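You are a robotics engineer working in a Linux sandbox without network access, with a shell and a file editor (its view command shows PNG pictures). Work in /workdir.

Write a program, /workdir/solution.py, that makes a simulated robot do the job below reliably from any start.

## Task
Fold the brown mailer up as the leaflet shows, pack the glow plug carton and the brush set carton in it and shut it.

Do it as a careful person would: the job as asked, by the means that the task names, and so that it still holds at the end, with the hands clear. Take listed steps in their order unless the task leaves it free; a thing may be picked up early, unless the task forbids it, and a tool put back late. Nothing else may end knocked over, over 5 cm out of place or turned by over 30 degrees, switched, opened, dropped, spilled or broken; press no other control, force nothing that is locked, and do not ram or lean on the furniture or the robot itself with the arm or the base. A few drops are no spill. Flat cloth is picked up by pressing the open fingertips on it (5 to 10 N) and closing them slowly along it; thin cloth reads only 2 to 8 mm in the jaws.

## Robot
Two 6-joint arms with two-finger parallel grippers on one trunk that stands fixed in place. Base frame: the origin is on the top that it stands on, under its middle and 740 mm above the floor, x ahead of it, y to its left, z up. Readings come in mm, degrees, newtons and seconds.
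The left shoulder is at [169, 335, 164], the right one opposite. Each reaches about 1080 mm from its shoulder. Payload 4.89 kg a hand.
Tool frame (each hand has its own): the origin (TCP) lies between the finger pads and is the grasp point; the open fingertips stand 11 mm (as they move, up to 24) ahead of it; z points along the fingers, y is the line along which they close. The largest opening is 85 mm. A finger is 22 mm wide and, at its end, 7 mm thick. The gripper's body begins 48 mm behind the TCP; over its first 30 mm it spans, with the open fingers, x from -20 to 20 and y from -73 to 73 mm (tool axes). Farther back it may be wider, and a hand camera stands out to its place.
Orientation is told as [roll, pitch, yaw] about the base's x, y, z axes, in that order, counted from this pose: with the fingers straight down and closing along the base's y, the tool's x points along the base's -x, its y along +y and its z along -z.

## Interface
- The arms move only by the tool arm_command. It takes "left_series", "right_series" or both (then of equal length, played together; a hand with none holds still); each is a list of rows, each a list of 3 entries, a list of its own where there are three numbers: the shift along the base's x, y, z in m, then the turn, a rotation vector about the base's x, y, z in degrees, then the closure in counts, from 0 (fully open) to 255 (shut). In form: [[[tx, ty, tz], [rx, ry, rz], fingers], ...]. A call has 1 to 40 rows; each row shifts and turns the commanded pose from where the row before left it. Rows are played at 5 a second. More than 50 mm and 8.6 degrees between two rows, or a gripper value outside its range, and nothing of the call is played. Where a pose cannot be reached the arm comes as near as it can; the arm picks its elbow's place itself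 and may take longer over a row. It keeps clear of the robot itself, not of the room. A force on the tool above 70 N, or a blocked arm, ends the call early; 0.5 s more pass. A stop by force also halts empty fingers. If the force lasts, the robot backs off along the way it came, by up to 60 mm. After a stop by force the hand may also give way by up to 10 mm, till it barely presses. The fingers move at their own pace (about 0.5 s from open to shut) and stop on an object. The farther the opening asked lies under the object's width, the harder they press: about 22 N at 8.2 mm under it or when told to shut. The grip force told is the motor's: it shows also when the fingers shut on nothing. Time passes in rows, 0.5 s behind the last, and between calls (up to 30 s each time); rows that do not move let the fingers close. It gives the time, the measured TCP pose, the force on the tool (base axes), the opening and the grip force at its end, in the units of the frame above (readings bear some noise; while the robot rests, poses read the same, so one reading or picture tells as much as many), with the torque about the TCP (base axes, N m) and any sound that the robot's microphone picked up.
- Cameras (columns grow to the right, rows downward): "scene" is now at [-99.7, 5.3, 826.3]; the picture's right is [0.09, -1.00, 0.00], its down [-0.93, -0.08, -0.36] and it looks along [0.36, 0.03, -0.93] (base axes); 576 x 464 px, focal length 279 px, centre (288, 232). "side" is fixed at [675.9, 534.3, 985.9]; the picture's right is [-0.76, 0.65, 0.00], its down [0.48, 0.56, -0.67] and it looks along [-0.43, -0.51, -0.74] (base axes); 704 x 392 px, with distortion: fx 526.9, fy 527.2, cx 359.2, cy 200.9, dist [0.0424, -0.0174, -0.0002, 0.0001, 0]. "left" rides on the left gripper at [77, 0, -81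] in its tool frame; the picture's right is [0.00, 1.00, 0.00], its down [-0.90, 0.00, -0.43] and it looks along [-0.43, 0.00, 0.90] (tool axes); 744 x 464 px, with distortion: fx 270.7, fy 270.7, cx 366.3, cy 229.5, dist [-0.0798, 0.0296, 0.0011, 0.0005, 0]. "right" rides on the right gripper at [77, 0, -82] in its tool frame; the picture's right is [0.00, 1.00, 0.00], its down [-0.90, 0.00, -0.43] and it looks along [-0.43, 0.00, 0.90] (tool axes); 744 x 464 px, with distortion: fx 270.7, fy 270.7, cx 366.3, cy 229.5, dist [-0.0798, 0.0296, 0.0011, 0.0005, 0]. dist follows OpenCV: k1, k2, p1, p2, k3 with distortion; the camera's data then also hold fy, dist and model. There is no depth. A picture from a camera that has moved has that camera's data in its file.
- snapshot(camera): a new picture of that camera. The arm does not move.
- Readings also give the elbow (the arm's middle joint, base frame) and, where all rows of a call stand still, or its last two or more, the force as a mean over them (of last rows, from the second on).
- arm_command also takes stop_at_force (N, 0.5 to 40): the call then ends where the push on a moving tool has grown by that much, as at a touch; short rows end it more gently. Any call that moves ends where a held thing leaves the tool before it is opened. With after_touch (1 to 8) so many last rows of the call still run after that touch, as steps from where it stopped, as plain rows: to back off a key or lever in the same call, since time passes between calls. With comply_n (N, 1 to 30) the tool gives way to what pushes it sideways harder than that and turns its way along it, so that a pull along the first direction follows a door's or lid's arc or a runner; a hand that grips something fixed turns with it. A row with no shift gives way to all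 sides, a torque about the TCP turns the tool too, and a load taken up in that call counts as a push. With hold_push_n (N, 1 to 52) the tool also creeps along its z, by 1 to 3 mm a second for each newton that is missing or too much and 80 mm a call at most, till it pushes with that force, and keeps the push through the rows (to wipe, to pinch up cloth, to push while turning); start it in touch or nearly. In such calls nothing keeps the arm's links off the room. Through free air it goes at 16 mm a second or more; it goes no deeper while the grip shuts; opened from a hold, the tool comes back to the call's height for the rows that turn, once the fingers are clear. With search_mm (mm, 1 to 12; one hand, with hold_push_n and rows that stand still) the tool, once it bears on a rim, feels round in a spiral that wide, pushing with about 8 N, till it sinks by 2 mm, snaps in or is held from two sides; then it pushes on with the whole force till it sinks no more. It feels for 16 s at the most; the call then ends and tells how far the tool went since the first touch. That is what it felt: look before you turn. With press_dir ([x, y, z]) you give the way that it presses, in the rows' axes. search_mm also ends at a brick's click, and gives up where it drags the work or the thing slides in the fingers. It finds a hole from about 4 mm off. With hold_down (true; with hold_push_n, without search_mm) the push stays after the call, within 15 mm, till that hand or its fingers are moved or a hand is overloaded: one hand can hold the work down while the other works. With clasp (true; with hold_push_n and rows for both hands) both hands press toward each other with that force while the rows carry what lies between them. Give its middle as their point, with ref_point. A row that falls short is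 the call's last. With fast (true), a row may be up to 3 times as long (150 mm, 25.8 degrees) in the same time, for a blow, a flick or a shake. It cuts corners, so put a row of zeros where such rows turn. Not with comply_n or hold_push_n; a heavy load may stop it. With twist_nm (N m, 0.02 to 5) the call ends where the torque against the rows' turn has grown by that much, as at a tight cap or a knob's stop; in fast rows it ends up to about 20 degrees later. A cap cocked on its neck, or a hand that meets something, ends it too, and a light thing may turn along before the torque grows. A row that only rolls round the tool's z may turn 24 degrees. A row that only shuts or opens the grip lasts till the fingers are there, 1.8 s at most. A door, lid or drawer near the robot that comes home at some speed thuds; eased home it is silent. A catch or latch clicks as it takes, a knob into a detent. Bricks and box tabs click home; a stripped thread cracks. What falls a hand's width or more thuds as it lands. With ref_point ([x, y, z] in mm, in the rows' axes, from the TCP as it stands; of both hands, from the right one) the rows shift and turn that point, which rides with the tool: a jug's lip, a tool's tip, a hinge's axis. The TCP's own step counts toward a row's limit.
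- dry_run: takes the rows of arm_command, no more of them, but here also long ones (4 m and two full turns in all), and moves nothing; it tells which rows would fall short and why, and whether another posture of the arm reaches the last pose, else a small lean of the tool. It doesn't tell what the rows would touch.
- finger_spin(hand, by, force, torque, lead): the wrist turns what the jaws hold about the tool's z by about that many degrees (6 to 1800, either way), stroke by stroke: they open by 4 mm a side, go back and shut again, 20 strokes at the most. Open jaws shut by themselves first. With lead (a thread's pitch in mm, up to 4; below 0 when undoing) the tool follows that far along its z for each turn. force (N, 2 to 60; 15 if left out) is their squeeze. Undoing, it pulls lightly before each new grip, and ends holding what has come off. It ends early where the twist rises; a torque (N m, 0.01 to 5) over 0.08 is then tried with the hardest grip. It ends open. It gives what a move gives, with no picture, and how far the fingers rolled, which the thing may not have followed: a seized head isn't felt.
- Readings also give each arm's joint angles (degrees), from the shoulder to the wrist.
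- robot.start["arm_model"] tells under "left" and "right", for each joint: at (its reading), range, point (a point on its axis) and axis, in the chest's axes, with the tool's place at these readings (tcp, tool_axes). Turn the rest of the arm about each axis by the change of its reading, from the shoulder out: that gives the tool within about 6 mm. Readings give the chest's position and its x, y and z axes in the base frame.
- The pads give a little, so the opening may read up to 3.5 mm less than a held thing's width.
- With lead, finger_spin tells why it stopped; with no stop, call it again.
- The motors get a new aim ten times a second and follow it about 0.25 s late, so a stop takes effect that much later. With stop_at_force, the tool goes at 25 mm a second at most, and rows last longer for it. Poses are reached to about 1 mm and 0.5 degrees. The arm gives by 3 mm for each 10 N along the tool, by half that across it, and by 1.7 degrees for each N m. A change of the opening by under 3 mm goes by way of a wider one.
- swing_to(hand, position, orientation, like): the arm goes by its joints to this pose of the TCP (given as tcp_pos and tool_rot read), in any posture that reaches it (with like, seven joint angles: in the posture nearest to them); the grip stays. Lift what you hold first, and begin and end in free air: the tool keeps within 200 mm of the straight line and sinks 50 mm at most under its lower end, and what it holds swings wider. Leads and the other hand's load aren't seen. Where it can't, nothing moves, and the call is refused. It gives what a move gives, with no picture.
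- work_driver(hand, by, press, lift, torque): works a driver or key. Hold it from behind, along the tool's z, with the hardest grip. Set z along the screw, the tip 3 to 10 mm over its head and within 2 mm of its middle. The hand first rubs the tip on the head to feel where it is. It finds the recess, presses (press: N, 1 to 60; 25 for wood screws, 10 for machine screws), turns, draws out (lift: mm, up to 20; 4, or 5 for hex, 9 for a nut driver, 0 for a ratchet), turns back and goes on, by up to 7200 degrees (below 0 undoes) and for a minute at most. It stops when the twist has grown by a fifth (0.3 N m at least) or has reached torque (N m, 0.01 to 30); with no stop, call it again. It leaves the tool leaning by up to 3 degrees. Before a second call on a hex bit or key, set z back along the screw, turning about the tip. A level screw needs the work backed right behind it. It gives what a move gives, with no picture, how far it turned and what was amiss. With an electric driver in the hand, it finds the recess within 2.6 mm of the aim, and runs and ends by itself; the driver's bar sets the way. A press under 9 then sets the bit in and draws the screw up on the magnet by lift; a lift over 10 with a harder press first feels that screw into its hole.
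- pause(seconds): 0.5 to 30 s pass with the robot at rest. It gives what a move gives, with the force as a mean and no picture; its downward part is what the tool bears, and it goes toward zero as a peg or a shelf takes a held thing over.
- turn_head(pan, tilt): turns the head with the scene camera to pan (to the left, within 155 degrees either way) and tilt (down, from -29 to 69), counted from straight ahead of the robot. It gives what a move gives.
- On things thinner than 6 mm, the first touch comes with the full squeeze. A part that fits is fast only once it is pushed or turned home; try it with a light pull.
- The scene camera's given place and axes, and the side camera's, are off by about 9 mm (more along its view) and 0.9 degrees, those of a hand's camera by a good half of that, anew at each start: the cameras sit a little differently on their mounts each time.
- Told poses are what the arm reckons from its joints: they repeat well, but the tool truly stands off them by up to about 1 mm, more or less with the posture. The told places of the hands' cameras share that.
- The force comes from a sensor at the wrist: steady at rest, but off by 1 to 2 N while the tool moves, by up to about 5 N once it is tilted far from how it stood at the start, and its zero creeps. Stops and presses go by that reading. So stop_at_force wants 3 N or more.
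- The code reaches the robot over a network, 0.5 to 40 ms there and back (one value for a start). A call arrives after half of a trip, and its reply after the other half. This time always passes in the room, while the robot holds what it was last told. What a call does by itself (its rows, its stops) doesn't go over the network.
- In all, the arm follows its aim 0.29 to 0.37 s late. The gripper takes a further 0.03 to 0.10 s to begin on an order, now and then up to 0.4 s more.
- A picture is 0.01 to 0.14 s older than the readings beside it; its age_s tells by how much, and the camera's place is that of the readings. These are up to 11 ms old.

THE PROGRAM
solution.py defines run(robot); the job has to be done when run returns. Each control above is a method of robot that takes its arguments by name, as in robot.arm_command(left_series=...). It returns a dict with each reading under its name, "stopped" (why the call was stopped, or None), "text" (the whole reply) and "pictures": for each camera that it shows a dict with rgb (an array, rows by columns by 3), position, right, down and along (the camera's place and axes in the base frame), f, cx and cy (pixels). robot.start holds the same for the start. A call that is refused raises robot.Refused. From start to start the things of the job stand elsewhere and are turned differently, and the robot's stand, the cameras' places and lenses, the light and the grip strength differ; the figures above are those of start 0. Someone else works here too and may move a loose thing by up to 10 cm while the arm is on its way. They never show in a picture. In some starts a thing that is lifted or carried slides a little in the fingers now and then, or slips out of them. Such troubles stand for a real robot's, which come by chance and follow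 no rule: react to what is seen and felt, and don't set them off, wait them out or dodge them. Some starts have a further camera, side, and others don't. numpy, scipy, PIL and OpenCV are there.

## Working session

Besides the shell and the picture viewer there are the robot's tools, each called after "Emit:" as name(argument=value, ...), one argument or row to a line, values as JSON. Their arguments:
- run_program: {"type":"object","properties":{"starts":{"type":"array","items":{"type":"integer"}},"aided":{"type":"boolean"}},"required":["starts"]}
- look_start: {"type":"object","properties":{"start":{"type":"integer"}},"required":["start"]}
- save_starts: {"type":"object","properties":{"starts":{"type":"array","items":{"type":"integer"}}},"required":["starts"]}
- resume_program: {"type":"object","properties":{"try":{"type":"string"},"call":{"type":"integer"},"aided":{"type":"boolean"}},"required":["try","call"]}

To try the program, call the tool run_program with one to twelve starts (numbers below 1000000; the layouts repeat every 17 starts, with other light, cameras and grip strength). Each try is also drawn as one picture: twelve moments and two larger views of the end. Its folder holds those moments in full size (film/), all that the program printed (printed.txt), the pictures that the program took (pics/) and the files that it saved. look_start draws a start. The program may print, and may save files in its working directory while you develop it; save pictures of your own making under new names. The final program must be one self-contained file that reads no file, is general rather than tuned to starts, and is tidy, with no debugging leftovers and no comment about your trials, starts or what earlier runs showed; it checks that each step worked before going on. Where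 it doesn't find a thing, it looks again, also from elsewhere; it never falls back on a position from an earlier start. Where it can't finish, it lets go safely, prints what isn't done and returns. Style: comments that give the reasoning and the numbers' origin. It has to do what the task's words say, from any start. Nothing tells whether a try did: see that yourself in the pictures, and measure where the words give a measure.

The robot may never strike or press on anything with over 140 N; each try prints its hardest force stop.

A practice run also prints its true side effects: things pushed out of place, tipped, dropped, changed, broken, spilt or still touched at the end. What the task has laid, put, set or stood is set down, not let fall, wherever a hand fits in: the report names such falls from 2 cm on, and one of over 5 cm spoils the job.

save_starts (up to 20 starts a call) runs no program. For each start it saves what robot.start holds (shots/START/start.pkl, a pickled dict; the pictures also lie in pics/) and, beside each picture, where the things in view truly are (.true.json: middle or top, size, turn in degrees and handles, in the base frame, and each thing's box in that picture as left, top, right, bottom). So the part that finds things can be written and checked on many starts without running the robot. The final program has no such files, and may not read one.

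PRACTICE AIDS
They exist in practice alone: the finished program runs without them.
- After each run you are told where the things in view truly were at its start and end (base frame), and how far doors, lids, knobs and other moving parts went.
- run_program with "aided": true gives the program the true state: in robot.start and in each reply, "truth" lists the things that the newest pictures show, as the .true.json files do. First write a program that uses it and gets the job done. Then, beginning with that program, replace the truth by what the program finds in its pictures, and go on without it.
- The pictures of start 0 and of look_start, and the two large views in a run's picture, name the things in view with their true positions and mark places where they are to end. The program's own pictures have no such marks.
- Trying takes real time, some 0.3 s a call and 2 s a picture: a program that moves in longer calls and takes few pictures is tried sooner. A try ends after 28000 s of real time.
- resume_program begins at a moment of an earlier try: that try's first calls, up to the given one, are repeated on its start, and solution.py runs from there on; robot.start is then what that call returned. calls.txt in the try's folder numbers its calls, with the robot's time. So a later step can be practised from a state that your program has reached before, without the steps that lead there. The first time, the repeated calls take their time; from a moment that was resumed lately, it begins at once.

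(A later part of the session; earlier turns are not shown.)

Emit:
run_program(
  starts=[0,4,12,14],
  aided=true,
)

```text
start 0: the program ran to its end; ended at 472 s after 249 calls; force stops 3, the hardest at 78 N; side effects: none; picture: runs/070_start0/film.png
truly, at the start (base frame, mm): brown mailer middle [277.0, 49.0, 2.0], turned 80.0 degrees; glow plug carton middle [171.0, -321.0, 9.0], turned -67.0 degrees; brown mailer inside top [273.0, 49.0, 3.0], turned 80.0 degrees; brush set carton middle [103.0, 297.0, 10.0], turned 42.0 degrees; brown mailer left front ear middle [340.0, -76.0, 2.0], turned to -0.0 degrees (shut 90.0, open 0.0); brown mailer front wall middle [362.0, 33.0, 2.0], turned to 0.0 degrees (shut 90.0, open 0.0); brown mailer left outer wall middle [254.0, -73.0, 2.0], turned to -0.0 degrees (shut 90.0, open 0.0)
truly, at the end (base frame, mm): brown mailer middle [219.0, 25.0, 2.0], turned -40.0 degrees; glow plug carton middle [339.0, 551.0, 9.0], turned 60.0 degrees; brown mailer inside top [221.0, 28.0, 3.0], turned -40.0 degrees; brush set carton middle [319.0, -569.0, 10.0], turned -60.0 degrees; brown mailer left lid wing middle [250.0, 223.0, 2.0], turned to 0.2 degrees (shut 90.0, open 0.0); brown mailer tuck flap middle [381.0, 219.0, 2.0], turned to 0.8 degrees (shut 90.0, open 0.0); brown mailer lid middle [329.0, 157.0, 2.0], turned to -0.0 degrees (shut 90.0, open 0.0); brown mailer right front ear middle [261.0, -95.0, 32.0], turned to -24.3 degrees (shut 90.0, open 0.0); brown mailer left back ear middle [188.0, 162.0, 2.0], turned to 0.4 degrees (shut 90.0, open 0.0); brown mailer back wall middle [274.0, 92.0, 2.0], turned to 0.0 degrees (shut 90.0, open 0.0); brown mailer right inner wall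 middle [368.0, -100.0, 2.0], turned to 0.5 degrees (shut 90.0, open 0.0); brown mailer right wall top middle [341.0, -77.0, 2.0], turned to -0.6 degrees (shut 90.0, open 0.0); brown mailer right lid wing middle [408.0, 90.0, 2.0], turned to 0.2 degrees (shut 90.0, open 0.0); brown mailer right outer wall middle [314.0, -54.0, 2.0], turned to 0.1 degrees (shut 90.0, open 0.0); brown mailer left outer wall middle [124.0, 105.0, 2.0], turned to 0.3 degrees (shut 90.0, open 0.0); brown mailer left wall top middle [97.0, 128.0, 2.0], turned to -0.1 degrees (shut 90.0, open 0.0)
truly, parts that move: brown mailer left front ear turns from 90 (shut) to 0 (open) degrees: -0 at the start, -50 to -0 on the way, -24.3 at the end; brown mailer front wall turns from 90 (shut) to 0 (open) degrees: 0 at the start, 0 to 152.6 on the way, 87.1 at the end; brown mailer left outer wall turns from 90 (shut) to 0 (open) degrees: -0 at the start, -0 to 0.4 on the way, 0.3 at the end; brown mailer right inner wall turns from 90 (shut) to 0 (open) degrees: 0 at the start, 0 to 0.9 on the way, 0.5 at the end; brown mailer right wall top turns from 90 (shut) to 0 (open) degrees: 0 at the start, -0.8 to 0 on the way, -0.6 at the end; brown mailer right outer wall turns from 90 (shut) to 0 (open) degrees: -0 at the start, -0.1 to 0.1 on the way, 0.1 at the end; brown mailer right back ear turns from 90 (shut) to 0 (open) degrees: 0 at the start, 0 to 0.5 on the way, 0.5 at the end; brown mailer right front ear turns from 90 (shut) to 0 (open) degrees: -0 at the start, -50 to -0 on the way, -24.3 at the end
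0), hand='left', s=1, option=(26,)) [[277.0, 48.0, 169.0], [234.0, -126.0, -170.0]]
#143 look fe+=-24 front=89 fe-=-24 at[ 234. -125.  190.]
tuck_edge_needs Way(margin=np.float64(25.0), hand='right', s=-1, option=(42, 0)) [ 234. -125.  190.]
#156 279s r13 tip[288.9 -41.5  24.5] F[ 0.2  0.7 -0.1] w0.0 oF[-0.9 -0.6  4.3] el149 j7 81 stopped in row 8 (left hand): the force on the tool passed its limit at 70 N (the readings are from after the stop)
#169 look fe+=-24 front=88 fe-=-24 at[ 240. -126.  190.]
back_needs Way(margin=np.float64(11.671603885679644), hand='right', s=1, option=(-205, 90)) [ 240. -126.  190.]
mishap: the fingers did not close on the card
#186 look fe+=-24 front=88 fe-=-24 at[ 240. -126.  190.]
back_needs Way(margin=np.float64(11.671603885679644), hand='right', s=1, option=(-175, 90)) [ 240. -126.  190.]
mishap: the fingers did not close on the card
#203 look fe+=-24 front=88 fe-=-24 at[ 240. -127.  189.]
slide Way(margin=np.float64(25.0), hand='left', s=1, option=(26,)) [[240.0, -127.0, 189.0], [198.0, -90.0, -180.0], [198.0, -72.0, 170.0], [198.0, -54.0, 140.0], [216.0, 18.0, 50.0]]
#214 look fe+=-24 front=88 fe-=-24 at[215.  20.  50.]
back_needs Way(margin=np.float64(25.0), hand='left', s=1, option=(-175, 90)) [215.  20.  50.]
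mishap: the fingers did not close on the card
#229 look fe+=-24 front=88 fe-=-24 at[216.  20.  50.]
tuck_edge_needs Way(margin=np.float64(25.0), hand='left', s=1, option=(0, 0)) [216.  20.  50.]
#233 445s r3 tip[23.8  0.9  3.5] F[-0.9 -1.1  2.5] w0.0 oF[ 1.1  0.  -1.1] el132 j7 94 stopped in row 3 (right hand): the force on the tool passed its limit at 78 N (the readings are from after the stop)
mishap: the right arm was stopped: stopped in row 3 (right hand): the force on the tool passed its limit at 78 N (the readings are from after the stop); the commanded pose is now the measured one
#239 look fe+=-24 front=88 fe-=-24 at[218.  24.  50.]
tuck_edge_needs Way(margin=np.float64(25.0), hand='left', s=-1, option=(0, 0)) [218.  24.  50.]
#243 463s r3 tip[22.3  1.5  3.4] F[-0.9 -0.1  3.3] w0.0 oF[ 1.8 -0.2 -0.6] el131 j7 -86 stopped in row 3 (right hand): the force on the tool passed its limit at 70 N (the readings are from after the stop)
mishap: the right arm was stopped: stopped in row 3 (right hand): the force on the tool passed its limit at 70 N (the readings are from after the stop); the commanded pose is now the measured one
#249 look fe+=-24 front=88 fe-=-24 at[219.  25.  50.]
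TROUBLE too many attempts failed

start 4: the program ran to its end; ended at 409 s after 202 calls; force stops 0; side effects: post box front is still touched; picture: runs/070_start4/film.png
truly, at the start (base frame, mm): brown mailer middle [242.0, 14.0, 2.0], turned 114.0 degrees; glow plug carton middle [21.0, -252.0, 9.0], turned -81.0 degrees; brown mailer inside top [238.0, 13.0, 3.0], turned 114.0 degrees; brush set carton middle [99.0, 272.0, 10.0], turned 163.0 degrees
truly, at the end (base frame, mm): brown mailer middle [252.0, -1.0, 2.0], turned -40.0 degrees; glow plug carton middle [321.0, 591.0, 9.0], turned 60.0 degrees; brown mailer inside top [255.0, 2.0, 3.0], turned -40.0 degrees; brush set carton middle [300.0, -489.0, 10.0], turned 141.0 degrees; brown mailer front wall middle [218.0, -43.0, 34.0], turned to 90.0 degrees (shut 90.0, open 0.0); brown mailer right wall top middle [320.0, -57.0, 68.0], turned to 74.0 degrees (shut 90.0, open 0.0); brown mailer left front ear middle [128.0, 21.0, 33.0], turned to -20.4 degrees (shut 90.0, open 0.0); brown mailer right lid wing middle [376.0, -14.0, 118.0], turned to 0.6 degrees (shut 90.0, open 0.0); brown mailer right inner wall middle [317.0, -55.0, 37.0], turned to 105.1 degrees (shut 90.0, open 0.0); brown mailer right outer wall middle [322.0, -59.0, 34.0], turned to 89.8 degrees (shut 90.0, open 0.0); brown mailer right front ear middle [301.0, -80.0, 33.0], turned to 89.5 degrees (shut 90.0, open 0.0); brown mailer left outer wall middle [157.0, 78.0, 2.0], turned to 0.8 degrees (shut 90.0, open 0.0); brown mailer right back ear middle [342.0, -30.0, 36.0], turned to 89.5 degrees (shut 90.0, open 0.0); brown mailer lid middle [296.0, 52.0, 118.0], turned to 0.8 degrees (shut 90.0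, open 0.0); brown mailer left wall top middle [130.0, 101.0, 3.0], turned to 0.9 degrees (shut 90.0, open 0.0); brown mailer back wall middle [290.0, 44.0, 34.0], turned to 82.4 degrees (shut 90.0, open 0.0)
truly, parts that move: brown mailer right front ear turns from 90 (shut) to 0 (open) degrees: -0 at the start, -44.1 to 152.3 on the way, 89.5 at the end; brown mailer right inner wall turns from 90 (shut) to 0 (open) degrees: 0 at the start, 0 to 111.6 on the way, 105.1 at the end; brown mailer right wall top turns from 90 (shut) to 0 (open) degrees: 0 at the start, -0.9 to 75.6 on the way, 74 at the end; brown mailer right outer wall turns from 90 (shut) to 0 (open) degrees: -0 at the start, -2.5 to 90.3 on the way, 89.8 at the end; brown mailer front wall turns from 90 (shut) to 0 (open) degrees: 0 at the start, 0 to 151 on the way, 90 at the end; brown mailer right back ear turns from 90 (shut) to 0 (open) degrees: 0 at the start, -29.8 to 151.3 on the way, 89.5 at the end; brown mailer left inner wall turns from 90 (shut) to 0 (open) degrees: 0 at the start, 0 to 0.5 on the way, 0.5 at the end; brown mailer left wall top turns from 90 (shut) to 0 (open) degrees: 0 at the start, 0 to 1 on the way, 0.9 at the end
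#19 look  at[242.  14. 204.]
grasp glow plug carton [  21. -252.  -81.] left [ 272.2 -723.1  380. ] (180, 0) 23.0
park [320. 590.  60.]
#38 look  at[242.  14. 204.]
grasp brush set carton [ 99. 272. 163.] right [-66.5 767.7 380. ] (0, -30) 17.0
park [ 300. -490.  140.]
#57 look  at[242.  14. 204.]
front_edge_needs Way(margin=np.float64(25.0), hand='left', s=1, option=(28, 180)) [242.  14. 204.]
#77 look front=39 at[243.  16. 204.]
front_needs Way(margin=np.float64(25.0), hand='right', s=1, option=(0, 90)) [243.  16. 204.]
#96 look fe-=-21 front=88 fe+=-21 at[242.  14. 203.]
slide Way(margin=np.float64(25.0), hand='left', s=1, option=(26,)) [[242.0, 14.0, 203.0], [198.0, -54.0, 70.0]]
#107 look fe-=-21 front=88 fe+=-21 at[199. -54.  70.]
tuck_edge_needs Way(margin=np.float64(25.0), hand='left', s=-1, option=(42, 0)) [199. -54.  70.]
#127 look fe-=-20 front=88 fe+=-20 tuck=40 at[200. -53.  70.]
back_needs Way(margin=np.float64(10.0), hand='left', s=1, option=(-175, 90)) [200. -53.  70.]
#155 look fe-=-20 be+=-30 front=86 fe+=-20 be-=-12 back=86 tuck=16 at[200. -58.  72.]
slide Way(margin=np.float64(25.0), hand='right', s=1, option=(26,)) [[200.0, -58.0, 72.0], [252.0, 0.0, 50.0]]
#166 look fe-=-20 be+=-12 front=86 fe+=-20 be-=-12 back=84 tuck=16 at[252.   0.  50.]
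side_needs Way(margin=np.float64(25.0), hand='right', s=-1, option=()) [252.   0.  50.]
clicks 0
TROUBLE no click

start 12: the program ran to its end; ended at 494 s after 239 calls; force stops 0; side effects: none; picture: runs/070_start12/film.png
truly, at the start (base frame, mm): brown mailer middle [168.0, 50.0, 2.0], turned -101.0 degrees; glow plug carton middle [295.0, 311.0, 9.0], turned -126.0 degrees; brown mailer inside top [172.0, 50.0, 3.0], turned -101.0 degrees; brush set carton middle [22.0, -226.0, 10.0], turned -38.0 degrees; leaflet middle [571.0, 148.0, 133.0], turned -87.0 degrees; pen pot middle [710.0, 500.0, 49.0], turned -90.0 degrees; brown mailer tuck flap middle [416.0, 2.0, 2.0], turned to -0.0 degrees (shut 90.0, open 0.0); brown mailer lid middle [337.0, 18.0, 2.0], turned to -0.0 degrees (shut 90.0, open 0.0); brown mailer right lid wing middle [317.0, -84.0, 2.0], turned to 0.0 degrees (shut 90.0, open 0.0); brown mailer left lid wing middle [356.0, 119.0, 2.0], turned to 0.0 degrees (shut 90.0, open 0.0); brown mailer left inner wall middle [206.0, 241.0, 2.0], turned to 0.0 degrees (shut 90.0, open 0.0); notebook middle [660.0, -320.0, 7.0], turned -102.0 degrees
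truly, at the end (base frame, mm): brown mailer middle [174.0, 49.0, 2.0], turned -100.0 degrees; glow plug carton middle [359.0, -510.0, 9.0], turned 140.0 degrees; brown mailer inside top [178.0, 49.0, 3.0], turned -100.0 degrees; brush set carton middle [359.0, 508.0, 10.0], turned -140.0 degrees; brown mailer left inner wall middle [209.0, 241.0, 2.0], turned to -0.0 degrees (shut 90.0, open 0.0); brown mailer left wall top middle [203.0, 206.0, 2.0], turned to -0.0 degrees (shut 90.0, open 0.0); brown mailer left back ear middle [278.0, 143.0, 2.0], turned to 0.0 degrees (shut 90.0, open 0.0); brown mailer left outer wall middle [196.0, 171.0, 2.0], turned to 0.0 degrees (shut 90.0, open 0.0); brown mailer left lid wing middle [361.0, 120.0, 2.0], turned to 0.0 degrees (shut 90.0, open 0.0); brown mailer left front ear middle [110.0, 174.0, 2.0], turned to -0.0 degrees (shut 90.0, open 0.0); brown mailer right lid wing middle [324.0, -83.0, 2.0], turned to 0.0 degrees (shut 90.0, open 0.0); brown mailer right inner wall middle [139.0, -142.0, 2.0], turned to -0.0 degrees (shut 90.0, open 0.0); leaflet middle [575.0, 148.0, 133.0], turned -86.0 degrees; brown mailer right back ear middle [238.0, -76.0, 2.0], turned to 0.1 degrees (shut 90.0, open 0.0); brown mailer right wall top middle [145.0, -108.0, 2.0], turned to -0.0 degrees (shut 90.0, open 0.0); brown mailer back wall middle [259.0, 34.0, 2.0], turned to 0.0 degrees (shut 90.0, open 0.0)
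truly, parts that move: brown mailer tuck flap turns from 90 (shut) to 0 (open) degrees: -0 at the start, -0 to 77 on the way, 40.7 at the end; brown mailer lid turns from 90 (shut) to 0 (open) degrees: -0 at the start, -0.1 to 4.7 on the way, -0 at the end; brown mailer right lid wing turns from 90 (shut) to 0 (open) degrees: 0 at the start, 0 to 0.1 on the way, 0 at the end; brown mailer left lid wing turns from 90 (shut) to 0 (open) degrees: 0 at the start, 0 to 0 on the way, 0 at the end; brown mailer left inner wall turns from 90 (shut) to 0 (open) degrees: 0 at the start, 0 to 0 on the way, -0 at the end; brown mailer left wall top turns from 90 (shut) to 0 (open) degrees: 0 at the start, 0 to 0 on the way, -0 at the end; brown mailer left back ear turns from 90 (shut) to 0 (open) degrees: 0 at the start, 0 to 0 on the way, 0 at the end; brown mailer left outer wall turns from 90 (shut) to 0 (open) degrees: -0 at the start, -0 to -0 on the way, 0 at the end
#19 look  at[168.  50. -11.]
grasp glow plug carton [ 295.  311. -126.] right [430. 420. 380.] (0, 0) 24.0
park [ 360. -510.  140.]
#38 look  at[168.  50. -11.]
grasp brush set carton [  22. -226.  -38.] left [ 272.2 -723.1  380. ] (0, 0) 23.0
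park [360. 510. 220.]
#58 look  at[168.  50. -11.]
tuck_edge_needs Way(margin=np.float64(25.0), hand='left', s=-1, option=(42, 0)) [168.  50. -11.]
#78 look  at[169.  51. -11.]
tuck_edge_needs Way(margin=np.float64(25.0), hand='left', s=-1, option=(42, 0)) [169.  51. -11.]
mishap: the edge of the tuck was not felt
#101 look  at[169.  51. -11.]
tuck_edge_needs Way(margin=np.float64(25.0), hand='right', s=-1, option=(42, 0)) [169.  51. -11.]
#126 look  at[171.  50. -11.]
tuck_edge_needs Way(margin=np.float64(23.57886505126953), hand='left', s=-1, option=(42, 0)) [171.  50. -11.]
mishap: the edge of the tuck was not felt
#149 look  at[171.  50. -11.]
tuck_edge_needs Way(margin=np.float64(23.57886505126953), hand='right', s=-1, option=(42, 0)) [171.  50. -11.]
mishap: the fingers came down on the tuck instead of beside it
#166 look  at[172.  49. -11.]
tuck_edge_needs Way(margin=np.float64(23.57886505126953), hand='left', s=-1, option=(42, 180)) [172.  49. -11.]
#191 look  at[173.  50. -11.]
tuck_edge_needs Way(margin=np.float64(23.57886505126953), hand='left', s=-1, option=(42, 0)) [173.  50. -11.]
mishap: the edge of the tuck was not felt
#214 look  at[173.  50. -10.]
tuck_edge_needs Way(margin=np.float64(21.900550842285156), hand='right', s=-1, option=(42, 0)) [173.  50. -10.]
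#239 look  at[174.  49. -10.]
TROUBLE too many attempts failed

start 14: the program ran to its end; ended at 402 s after 200 calls; force stops 0; side effects: post box front is still touched; picture: runs/070_start14/film.png
truly, at the start (base frame, mm): brown mailer middle [119.0, -154.0, 2.0], turned -103.0 degrees; glow plug carton middle [140.0, 260.0, 9.0], turned -116.0 degrees; brown mailer inside top [123.0, -155.0, 3.0], turned -103.0 degrees; brush set carton middle [289.0, -406.0, 10.0], turned -130.0 degrees; leaflet middle [519.0, -133.0, 133.0], turned -99.0 degrees; brown mailer left lid wing middle [309.0, -90.0, 2.0], turned to 0.0 degrees (shut 90.0, open 0.0); brown mailer tuck flap middle [365.0, -209.0, 2.0], turned to -0.0 degrees (shut 90.0, open 0.0); pen pot middle [710.0, 300.0, 49.0], turned -90.0 degrees
truly, at the end (base frame, mm): brown mailer middle [207.0, 80.0, 2.0], turned -48.0 degrees; glow plug carton middle [359.0, -510.0, 9.0], turned 140.0 degrees; brown mailer inside top [210.0, 82.0, 3.0], turned -48.0 degrees; brush set carton middle [289.0, -406.0, 10.0], turned -130.0 degrees; brown mailer front wall middle [167.0, 44.0, 34.0], turned to 90.0 degrees (shut 90.0, open 0.0); brown mailer right inner wall middle [276.0, 2.0, 73.0], turned to 71.1 degrees (shut 90.0, open 0.0); brown mailer left front ear middle [87.0, 119.0, 33.0], turned to -22.5 degrees (shut 90.0, open 0.0); brown mailer right wall top middle [295.0, -19.0, 56.0], turned to 31.5 degrees (shut 90.0, open 0.0); brown mailer right lid wing middle [333.0, 53.0, 117.0], turned to 1.3 degrees (shut 90.0, open 0.0); brown mailer right front ear middle [243.0, -6.0, 33.0], turned to 88.8 degrees (shut 90.0, open 0.0); brown mailer left outer wall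 middle [125.0, 172.0, 2.0], turned to 0.8 degrees (shut 90.0, open 0.0); brown mailer right back ear middle [294.0, 37.0, 37.0], turned to 85.2 degrees (shut 90.0, open 0.0); brown mailer right outer wall middle [281.0, -3.0, 27.0], turned to 51.4 degrees (shut 90.0, open 0.0); brown mailer left wall top middle [101.0, 199.0, 3.0], turned to 1.2 degrees (shut 90.0, open 0.0); brown mailer back wall middle [252.0, 120.0, 34.0], turned to 78.7 degrees (shut 90.0, open 0.0); brown mailer lid middle [264.0, 131.0, 117.0], turned to -0.1 degrees (shut 90.0, open 0.0)
truly, parts that move: brown mailer left lid wing turns from 90 (shut) to 0 (open) degrees: 0 at the start, 0 to 0.2 on the way, 0.2 at the end; brown mailer tuck flap turns from 90 (shut) to 0 (open) degrees: -0 at the start, -13 to 73.9 on the way, 13.7 at the end; brown mailer right lid wing turns from 90 (shut) to 0 (open) degrees: 0 at the start, 0 to 1.4 on the way, 1.3 at the end; brown mailer right back ear turns from 90 (shut) to 0 (open) degrees: 0 at the start, -27.9 to 146.6 on the way, 85.2 at the end; brown mailer lid turns from 90 (shut) to 0 (open) degrees: -0 at the start, -0.1 to 5.9 on the way, -0.1 at the end; brown mailer back wall turns from 90 (shut) to 0 (open) degrees: -0 at the start, -0.1 to 148.4 on the way, 78.7 at the end; brown mailer right outer wall turns from 90 (shut) to 0 (open) degrees: -0 at the start, -3.2 to 90.4 on the way, 51.4 at the end; brown mailer right wall top turns from 90 (shut) to 0 (open) degrees: 0 at the start, -0.5 to 63.5 on the way, 31.5 at the end
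#19 look  at[ 119. -154.  -13.]
grasp glow plug carton [ 140.  260. -116.] right [-66.5 767.7 380. ] (0, 0) 22.0
park [ 360. -510.  140.]
#39 look  at[ 119. -154.  -13.]
grasp glow plug carton [ 142.  259. -112.] right [-66.5 767.7 380. ] (0, 0) 22.0
park [ 360. -510.  140.]
#58 look  at[ 119. -154.  -13.]
push right [236.  -82.5  24.8] [-42.4  67.8   0. ]
#66 look  at[  68. -114.   -7.]
tuck_edge_needs Way(margin=np.float64(22.307008819933856), hand='left', s=-1, option=(0, 180)) [  68. -114.   -7.]
#86 look tuck=39 at[  68. -114.   -7.]
slide Way(margin=np.float64(25.0), hand='left', s=1, option=(0,)) [[68.0, -114.0, -7.0], [216.0, 90.0, 40.0]]
#97 look tuck=39 at[207.  84.  40.]
front_edge_needs Way(margin=np.float64(25.0), hand='right', s=1, option=(-58, 180)) [207.  84.  40.]
#117 look tuck=39 at[207.  84.  40.]
front_needs Way(margin=np.float64(11.719916209051888), hand='right', s=-1, option=(0, 90)) [207.  84.  40.]
#136 look tuck=39 fe-=-23 front=152 fe+=-23 at[209.  84.  40.]
back_needs Way(margin=np.float64(14.768808980128547), hand='left', s=1, option=(-205, 90)) [209.  84.  40.]
#164 look tuck=14 be-=-11 back=86 be+=-11 fe-=-23 front=87 fe+=-23 at[206.  81.  42.]
side_needs Way(margin=np.float64(22.221359252929688), hand='right', s=-1, option=()) [206.  81.  42.]
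clicks 0
TROUBLE no click
```

```bash
cd /workdir; ls; wc -l src/*.py dev/*.py; cat src/a_geom.py src/b_arm.py
```

```text
dev
pics
runs
shots
solution.py
src
start0
   177 src/a_geom.py
   185 src/b_arm.py
   284 src/c_moves.py
   118 src/d_see.py
   281 src/e_plan.py
   372 src/f_job.py
    33 dev/chain.py
    23 dev/clr.py
    27 dev/colours.py
    50 dev/dbg.py
    12 dev/dry.py
    31 dev/fake.py
    20 dev/feas.py
    70 dev/geo.py
   231 dev/lib.py
   142 dev/lib_old.py
     8 dev/m.py
    11 dev/maps.py
    31 dev/off.py
    67 dev/plan.py
    30 dev/plan_view.py
    43 dev/search.py
    20 dev/vis.py
  2266 total
import contextlib
import itertools
from collections import namedtuple

import cv2
import numpy as np
from scipy import ndimage, sparse
from scipy.sparse.csgraph import dijkstra
from scipy.spatial.transform import Rotation

# ---------------------------------------------------------------- geometry (mm, degrees)

HANDS = ('left', 'right')
OTHER = {'left': 'right', 'right': 'left'}
SIGN = {'left': 1, 'right': -1}
UP = np.array([0., 0., 1.])


def vec(*values):
    return np.array(values, float)


def sind(a):
    return np.sin(np.radians(a))


def cosd(a):
    return np.cos(np.radians(a))


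def atand(y, x):
    return np.degrees(np.arctan2(y, x))


def wrap(a):
    return (a + 180) % 360 - 180


def dot(a, b):
    return np.einsum('...i,...i', a, b)


def norm(a):
    return np.sqrt(dot(a, a))


def heading(a):
    return np.stack([cosd(a), sind(a), np.zeros(np.shape(a))], -1)


def turn(rotvec):
    return Rotation.from_rotvec(rotvec, degrees=True).as_matrix()


def steps(first, last, most):
    """Evenly spaced values from first to last, at most `most` apart."""
    return np.linspace(first, last, int(np.ceil(abs(last - first) / most)) + 1)


# A hand's pose: the TCP, the azimuth on which its camera stands, its lean from the vertical
# (a level vector, in degrees, towards where the wrist goes) and the opening.
Pose = namedtuple('Pose', 'tcp cam lean w')


def tool_axes(cam, lean):
    return turn(np.cross(UP, lean)) @ np.stack([heading(cam), heading(cam - 90), -UP], 1)


def tip_length(w):
    """How far the fingertips stand ahead of the TCP: they swing on links, 11 open to 24 shut."""
    return np.sqrt(57.15 ** 2 - (w / 2 - 5.6) ** 2) - 33.25


class Frame:
    """A frame on the table. With s = -1 its Y is mirrored, so one recipe serves both sides."""

    def __init__(self, x, y, angle, s=1):
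        self.origin, self.angle, self.s = vec(x, y, 0), angle, s
        self.place = vec(x, y, angle)
        self.axes = np.stack([heading(angle), s * heading(angle + 90), UP], 1)

    def side(self, s):
        return Frame(*self.place, s)

    def world(self, points):
        return self.origin + np.asarray(points, float) @ self.axes.T

    def local(self, points):
        return (np.asarray(points, float) - self.origin) @ self.axes

    def tip(self, point, cam, w=0, lean=(0, 0), off=(0, 0)):
        """The pose with the fingertips' middle, or the spot `off` from it (tool x, y), at point."""
        cam, lean = self.angle + self.s * cam, self.axes @ vec(*lean, 0)
        spot = vec(off[0], self.s * off[1], tip_length(w))
        return Pose(self.world(point) - tool_axes(cam, lean) @ spot, cam, lean, w)


HERE = np.zeros((1, 3))


def carried(places, points):
    """The points of a frame, for that frame at each of the places (x, y, angle)."""
    (x, y, angle), (u, v, z) = places.T[..., None], np.asarray(points, float).T
    return np.stack([x + u * cosd(angle) - v * sind(angle), y + u * sind(angle) + v * cosd(angle), z + 0 * x], -1)


def withdrawn(pose, by):
    """The pose drawn back along the fingers."""
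    return pose._replace(tcp=pose.tcp - by * tool_axes(pose.cam, pose.lean)[:, 2])


def raised(pose, by):
    return pose._replace(tcp=pose.tcp + by * UP)


# ---------------------------------------------------------------- the mailer
# The blank as measured in pictures of it. Origin: middle of the base, X towards the lid.

CARD = 3.0
Panel = namedtuple('Panel', 'parent hinge azimuth outline')


def make_panels():
    def whole(half):
        return half + [(x, -y) for x, y in half[::-1]]

    panels = {
        'base': Panel(None, None, None, whole([(-54, 90.5), (54, 90.5)])),
        'front': Panel('base', (-54, 0), 180, whole([(-119, 87), (-54, 87)])),
        'back': Panel('base', (54, 0), 0, whole([(54, 87), (119, 87)])),
        'lid': Panel('back', (119, 0), 0, whole([(119, 80), (224, 80)])),
        'tuck': Panel('lid', (224, 0), 0, whole([(224, 74.5), (270, 74.5), (282, 60)]))}
    ear = [(57.5, 87), (116.5, 87), (115, 113), (101, 137.5), (57.5, 137.5)]
    wing = [(122, 80), (125, 95), (136, 114), (165, 135), (198, 135), (217, 80)]
    for s in (1, -1):
        for name, parent, outline in (
                ('front ear', 'front', [(-x, y) for x, y in ear]),
                ('back ear', 'back', ear),
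                ('wing', 'lid', wing),
                ('outer', 'base', [(-55.5, 90.5), (55.5, 90.5), (55.5, 155.5), (-55.5, 155.5)]),
                ('top', ('outer', s), [(-55.5, 155.5), (55.5, 155.5), (51.5, 162), (-51.5, 162)]),
                ('inner', ('top', s), [(-51.5, 162), (51.5, 162), (49, 226), (-49, 226)])):
            panels[name, s] = Panel(parent, (0, s * outline[0][1]), s * 90, [(x, s * y) for x, y in outline])
    return panels


PANELS = make_panels()


def placed(folds):
    """Each panel's rotation and shift in the mailer's frame, for these fold angles."""
    places = {'base': (np.eye(3), np.zeros(3))}
    for name, panel in PANELS.items():
        if panel.parent:
            fold = turn(np.cross(heading(panel.azimuth), UP) * folds.get(name, 0))
            hinge = vec(*panel.hinge, CARD / 2)
            rotation, shift = places[panel.parent]
            places[name] = rotation @ fold, rotation @ (hinge - fold @ hinge) + shift
    return places


def rim_points(outline, spacing):
    """Points round a flat outline, and the outward normal at each."""
    points, normals = [], []
    corners = np.array([(*corner, 0) for corner in outline], float)
    for a, b in zip(corners, np.roll(corners, -1, 0)):
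        count = int(np.ceil(norm(b - a) / spacing))
        normal = np.cross(b - a, UP) / norm(b - a)
        points += [a + (b - a) * (i + 0.5) / count for i in range(count)]
        normals += [normal * np.sign(normal @ (a - corners.mean(0)))] * count
    return np.array(points), np.array(normals)


def card_points(folds):
    """Corners and edge points of all panels, in the mailer's frame."""
    return np.vstack([np.vstack([rim_points(PANELS[name].outline, 45)[0], np.pad(PANELS[name].outline, ((0, 0), (0, 1)))])
                      @ rotation.T + shift for name, (rotation, shift) in placed(folds).items()])
# ---------------------------------------------------------------- the arms' reach
# Link lengths as robot.start['arm_model'] gives them; the radii wrap the links.

ARM_BASE = vec(60, -420, 164)
LINK_RADII = vec(70, 60, 52, 58, 42, 42, 42, 42, 20, 20, 13, 13)
# What the robot's own guard keeps free round each link, as dry runs tell it.
GUARD = vec(28, 25, 25, 22, 18, 22, 0, -8, -8, -8, -8, -8)
GUARDS = np.maximum.outer(GUARD, GUARD)
MAST = (np.array([[(0, 0, 0), (-60, 0, 85), (-10, 0, 100)]], float),
        np.array([[(0, 0, 50), (25, 0, 85), (-165, 0, 700)]], float), vec(45, 30, 24))
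Posture = namedtuple('Posture', 'pan elbow roll links')


def posture(hand, pose, places=HERE):
    """The arm's elbow-up posture for the pose, carried to each of the places; its links as capsules."""
    mirror = vec(1, -SIGN[hand], 1)
    axes = tool_axes(pose.cam, pose.lean)
    tcp, ahead, aside = np.moveaxis(carried(places, pose.tcp + np.array([0 * UP, axes[:, 2], axes[:, 0]])) * mirror, 1, 0)
    tz, tx = ahead - tcp, aside - tcp
    base, flange = ARM_BASE + 0 * tcp, tcp - 242 * tz
    d = flange - base
    pan = atand(d[:, 1], d[:, 0]) - np.degrees(np.arcsin(np.minimum(1, 134 / norm(d[:, :2]))))
    out, across = heading(pan), heading(pan + 90)
    link = np.cross(tz, across)
    link /= norm(link)[:, None]
    wrist2 = flange - 100 * link
    wrist1 = wrist2 - 127 * across
    x, z = dot(wrist1 - base, out), (wrist1 - base)[:, 2]
    bend = np.degrees(np.arccos(np.clip((x * x + z * z - 425 ** 2 - 392 ** 2) / (2 * 425 * 392), -1, 1)))
    rise = (atand(x, z) - atand(392 * sind(bend), 425 + 392 * cosd(bend)))[:, None]
    elbow = base + 425 * (sind(rise) * out + cosd(rise) * UP)
    ty, half = np.cross(tz, tx), pose.w / 2
    knuckles, camera = tcp - 62 * tz, tcp - 90 * tz + 77 * tx
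    ends = [(base - 164 * UP, base), (base, base + 150 * across),
            (base + 138 * across, elbow + 138 * across), (elbow, elbow + 150 * across),
            (elbow + 7 * across, wrist1), (wrist1 - 10 * across, wrist2),
            (wrist2 - 15 * link, flange), (flange - 15 * tz, tcp - 100 * tz),
            (knuckles - (42 + half / 4) * ty, knuckles + (42 + half / 4) * ty),
            (camera - 10 * ty, camera + 10 * ty),
            (tcp + half * ty + 10 * tz, tcp + (half + 15) * ty - 35 * tz),
            (tcp - half * ty + 10 * tz, tcp - (half + 15) * ty - 35 * tz)]
    first, last = (np.stack(end, 1) * mirror for end in zip(*ends))
    roll = atand(dot(np.cross(tx, link), tz), -dot(link, tx))
    return Posture(-SIGN[hand] * pan, bend, roll, (first, last, LINK_RADII))


def gap(one, other, guard=0):
    """The least distance between two sets of capsules."""
    u, v = (one[1] - one[0])[:, :, None], (other[1] - other[0])[:, None]
    w = one[0][:, :, None] - other[0][:, None]
    uu, uv, vv, uw, vw = dot(u, u) + 1e-6, dot(u, v), dot(v, v) + 1e-6, dot(u, w), dot(v, w)
    t = np.clip((uv * vw - vv * uw) / (uu * vv - uv * uv + 1e-6), 0, 1)
    k = np.clip((uv * t + vw) / vv, 0, 1)
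    t = np.clip((uv * k - uw) / uu, 0, 1)
    return (norm(w + t[..., None] * u - k[..., None] * v) - one[2][:, None] - other[2] - guard).min((1, 2))


def ball_gap(points, links):
    """The least distance between points and a set of capsules."""
    along, offset = (links[1] - links[0])[:, None], points[:, :, None] - links[0][:, None]
    share = np.clip(dot(offset, along) / dot(along, along), 0, 1)
    return (norm(offset - share[..., None] * along) - links[2]).min((1, 2))


# ---------------------------------------------------------------- moving the hands

class Trouble(Exception):
    """A step did not go as meant."""


def blend(a, b, t):
    return Pose(*[p + (q - p) * t for p, q in zip(a[:3], b[:3])], b.w)


def unwound(hand, pose):
    """The wrist cannot roll the camera through the way the arm points: count it from there."""
    pan = posture(hand, pose).pan[0]
    return pose._replace(cam=pan + (pose.cam - pan) % 360)


def sampled(hand, way, step, swing):
    """The poses along a way, no more than step mm and swing degrees apart."""
    way = [unwound(hand, pose) for pose in way]
    path = []
    for a, b in zip(way, way[1:]):
        turned = np.hypot(b.cam - a.cam, norm(b.lean - a.lean))
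        count = int(max(1, np.ceil(max(norm(b.tcp - a.tcp) / step, turned / swing) - 1e-6)))
        path += [blend(a, b, i / count) for i in range(1, count + 1)]
    return path


class Hands:
    def __init__(self, robot):
        self.robot, self.reading = robot, robot.start
        self.heard = ''
        self.opening = {h: 0 if self.reading[h + '_finger_force'] > 5 else self.width(h) for h in HANDS}
        self.aim = {h: self.pose(h) for h in HANDS}

    def width(self, hand):
        return self.reading[hand + '_gripper_width']

    def force(self, hand):
        return vec(*self.reading[hand + '_force'])

    def axes(self, hand):
        told = Rotation.from_euler('xyz', self.reading[hand + '_tool_rot'], degrees=True)
        return told.as_matrix() @ np.diag([-1., 1, -1])

    def pose(self, hand):
        axes = self.axes(hand)
        back = -axes[:, 2]
        level = vec(back[0], back[1], 0)
        lean = level * atand(norm(level), back[2]) / max(norm(level), 1e-9)
        camera = turn(-np.cross(UP, lean)) @ axes[:, 0]
        return Pose(vec(*self.reading[hand + '_tcp_pos']), atand(camera[1], camera[0]), lean, self.opening[hand])

    def fingertips(self, hand):
        return self.pose(hand).tcp + tip_length(self.width(hand)) * self.axes(hand)[:, 2]

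    def series(self, hand, path):
        """Rows count from the last aim, from which a loaded arm gives way."""
        rows = []
        for last, pose in zip([self.aim[hand], *path], path):
            change = tool_axes(pose.cam, pose.lean) @ tool_axes(last.cam, last.lean).T
            rows.append([((pose.tcp - last.tcp) / 1000).tolist(),
                         Rotation.from_matrix(change).as_rotvec(degrees=True).tolist(),
                         int(round(255 * max(0, 1 - pose.w / 85.2)))])
        return {hand + '_series': rows}

    def can(self, hand, *way):
        """Whether the robot's own check lets the hand go this way."""
        path = sampled(hand, [self.aim[hand], *way], 110, 25)
        return 'would fall short' not in self.robot.dry_run(**self.series(hand, path[:40]))['text']

    def play(self, hand, path, **options):
        self.reading = self.robot.arm_command(**self.series(hand, path), **options)
        self.heard += self.reading['text']
        self.opening[hand] = path[-1].w
        self.aim[hand] = path[-1]
        stopped = self.reading['stopped']
        if stopped or 'measured one' in self.reading['text']:
            # Both arms now count from where they stand, so a hand that was pressing must press anew.
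            pressed, self.aim = self.aim[OTHER[hand]], {h: self.pose(h) for h in HANDS}
            if norm(pressed.tcp - self.aim[OTHER[hand]].tcp) > 2.5:
                self.play(OTHER[hand], [pressed])
        return stopped

    def move(self, hand, *way, step=45, swing=8.2):
        """Go through the poses. A call also ends when something comes off the fingers, or at a jolt
        in the hand that holds the work down: then go on."""
        path = sampled(hand, [self.aim[hand], *way], step, swing)
        for _ in range(8):
            part, path = path[:40], path[40:]
            stopped = self.play(hand, part)
            if 'out of reach' in self.reading['text'] and norm(self.pose(hand).tcp - part[-1].tcp) > 12:
                raise Trouble(f'the {hand} arm fell short')
            if stopped:
                if 'left the tool' not in stopped and f'({OTHER[hand]} hand)' not in stopped:
                    raise Trouble(f'the {hand} arm was stopped: {stopped}')
                here = self.pose(hand)
                nearest = int(np.argmin([norm(pose.tcp - here.tcp) for pose in part]))
                path = sampled(hand, [here, part[nearest]], step, swing) + part[nearest + 1:] + path
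            if not path:
                return
        raise Trouble(f'the {hand} arm keeps stopping')

    def weigh(self, hand, pose, **pace):
        """Go to the pose and read the force there: rows that stand still give it as a mean."""
        self.move(hand, pose, pose, pose, pose, **pace)
        return self.force(hand)

    def feel(self, hand, pose, force):
        """Go slowly towards the pose; True if the hand touched something on the way."""
        path = sampled(hand, [self.aim[hand], pose], 5, 8.2)
        return bool(self.play(hand, path, stop_at_force=force))

    def grip(self, hand, w):
        self.move(hand, self.aim[hand]._replace(w=w))

    def settle(self, hand):
        """For a hand in free air: count from where it is, which takes out any lasting lag."""
        self.aim[hand] = self.pose(hand)

    def wait(self, seconds):
        self.reading = self.robot.pause(seconds=seconds)
```

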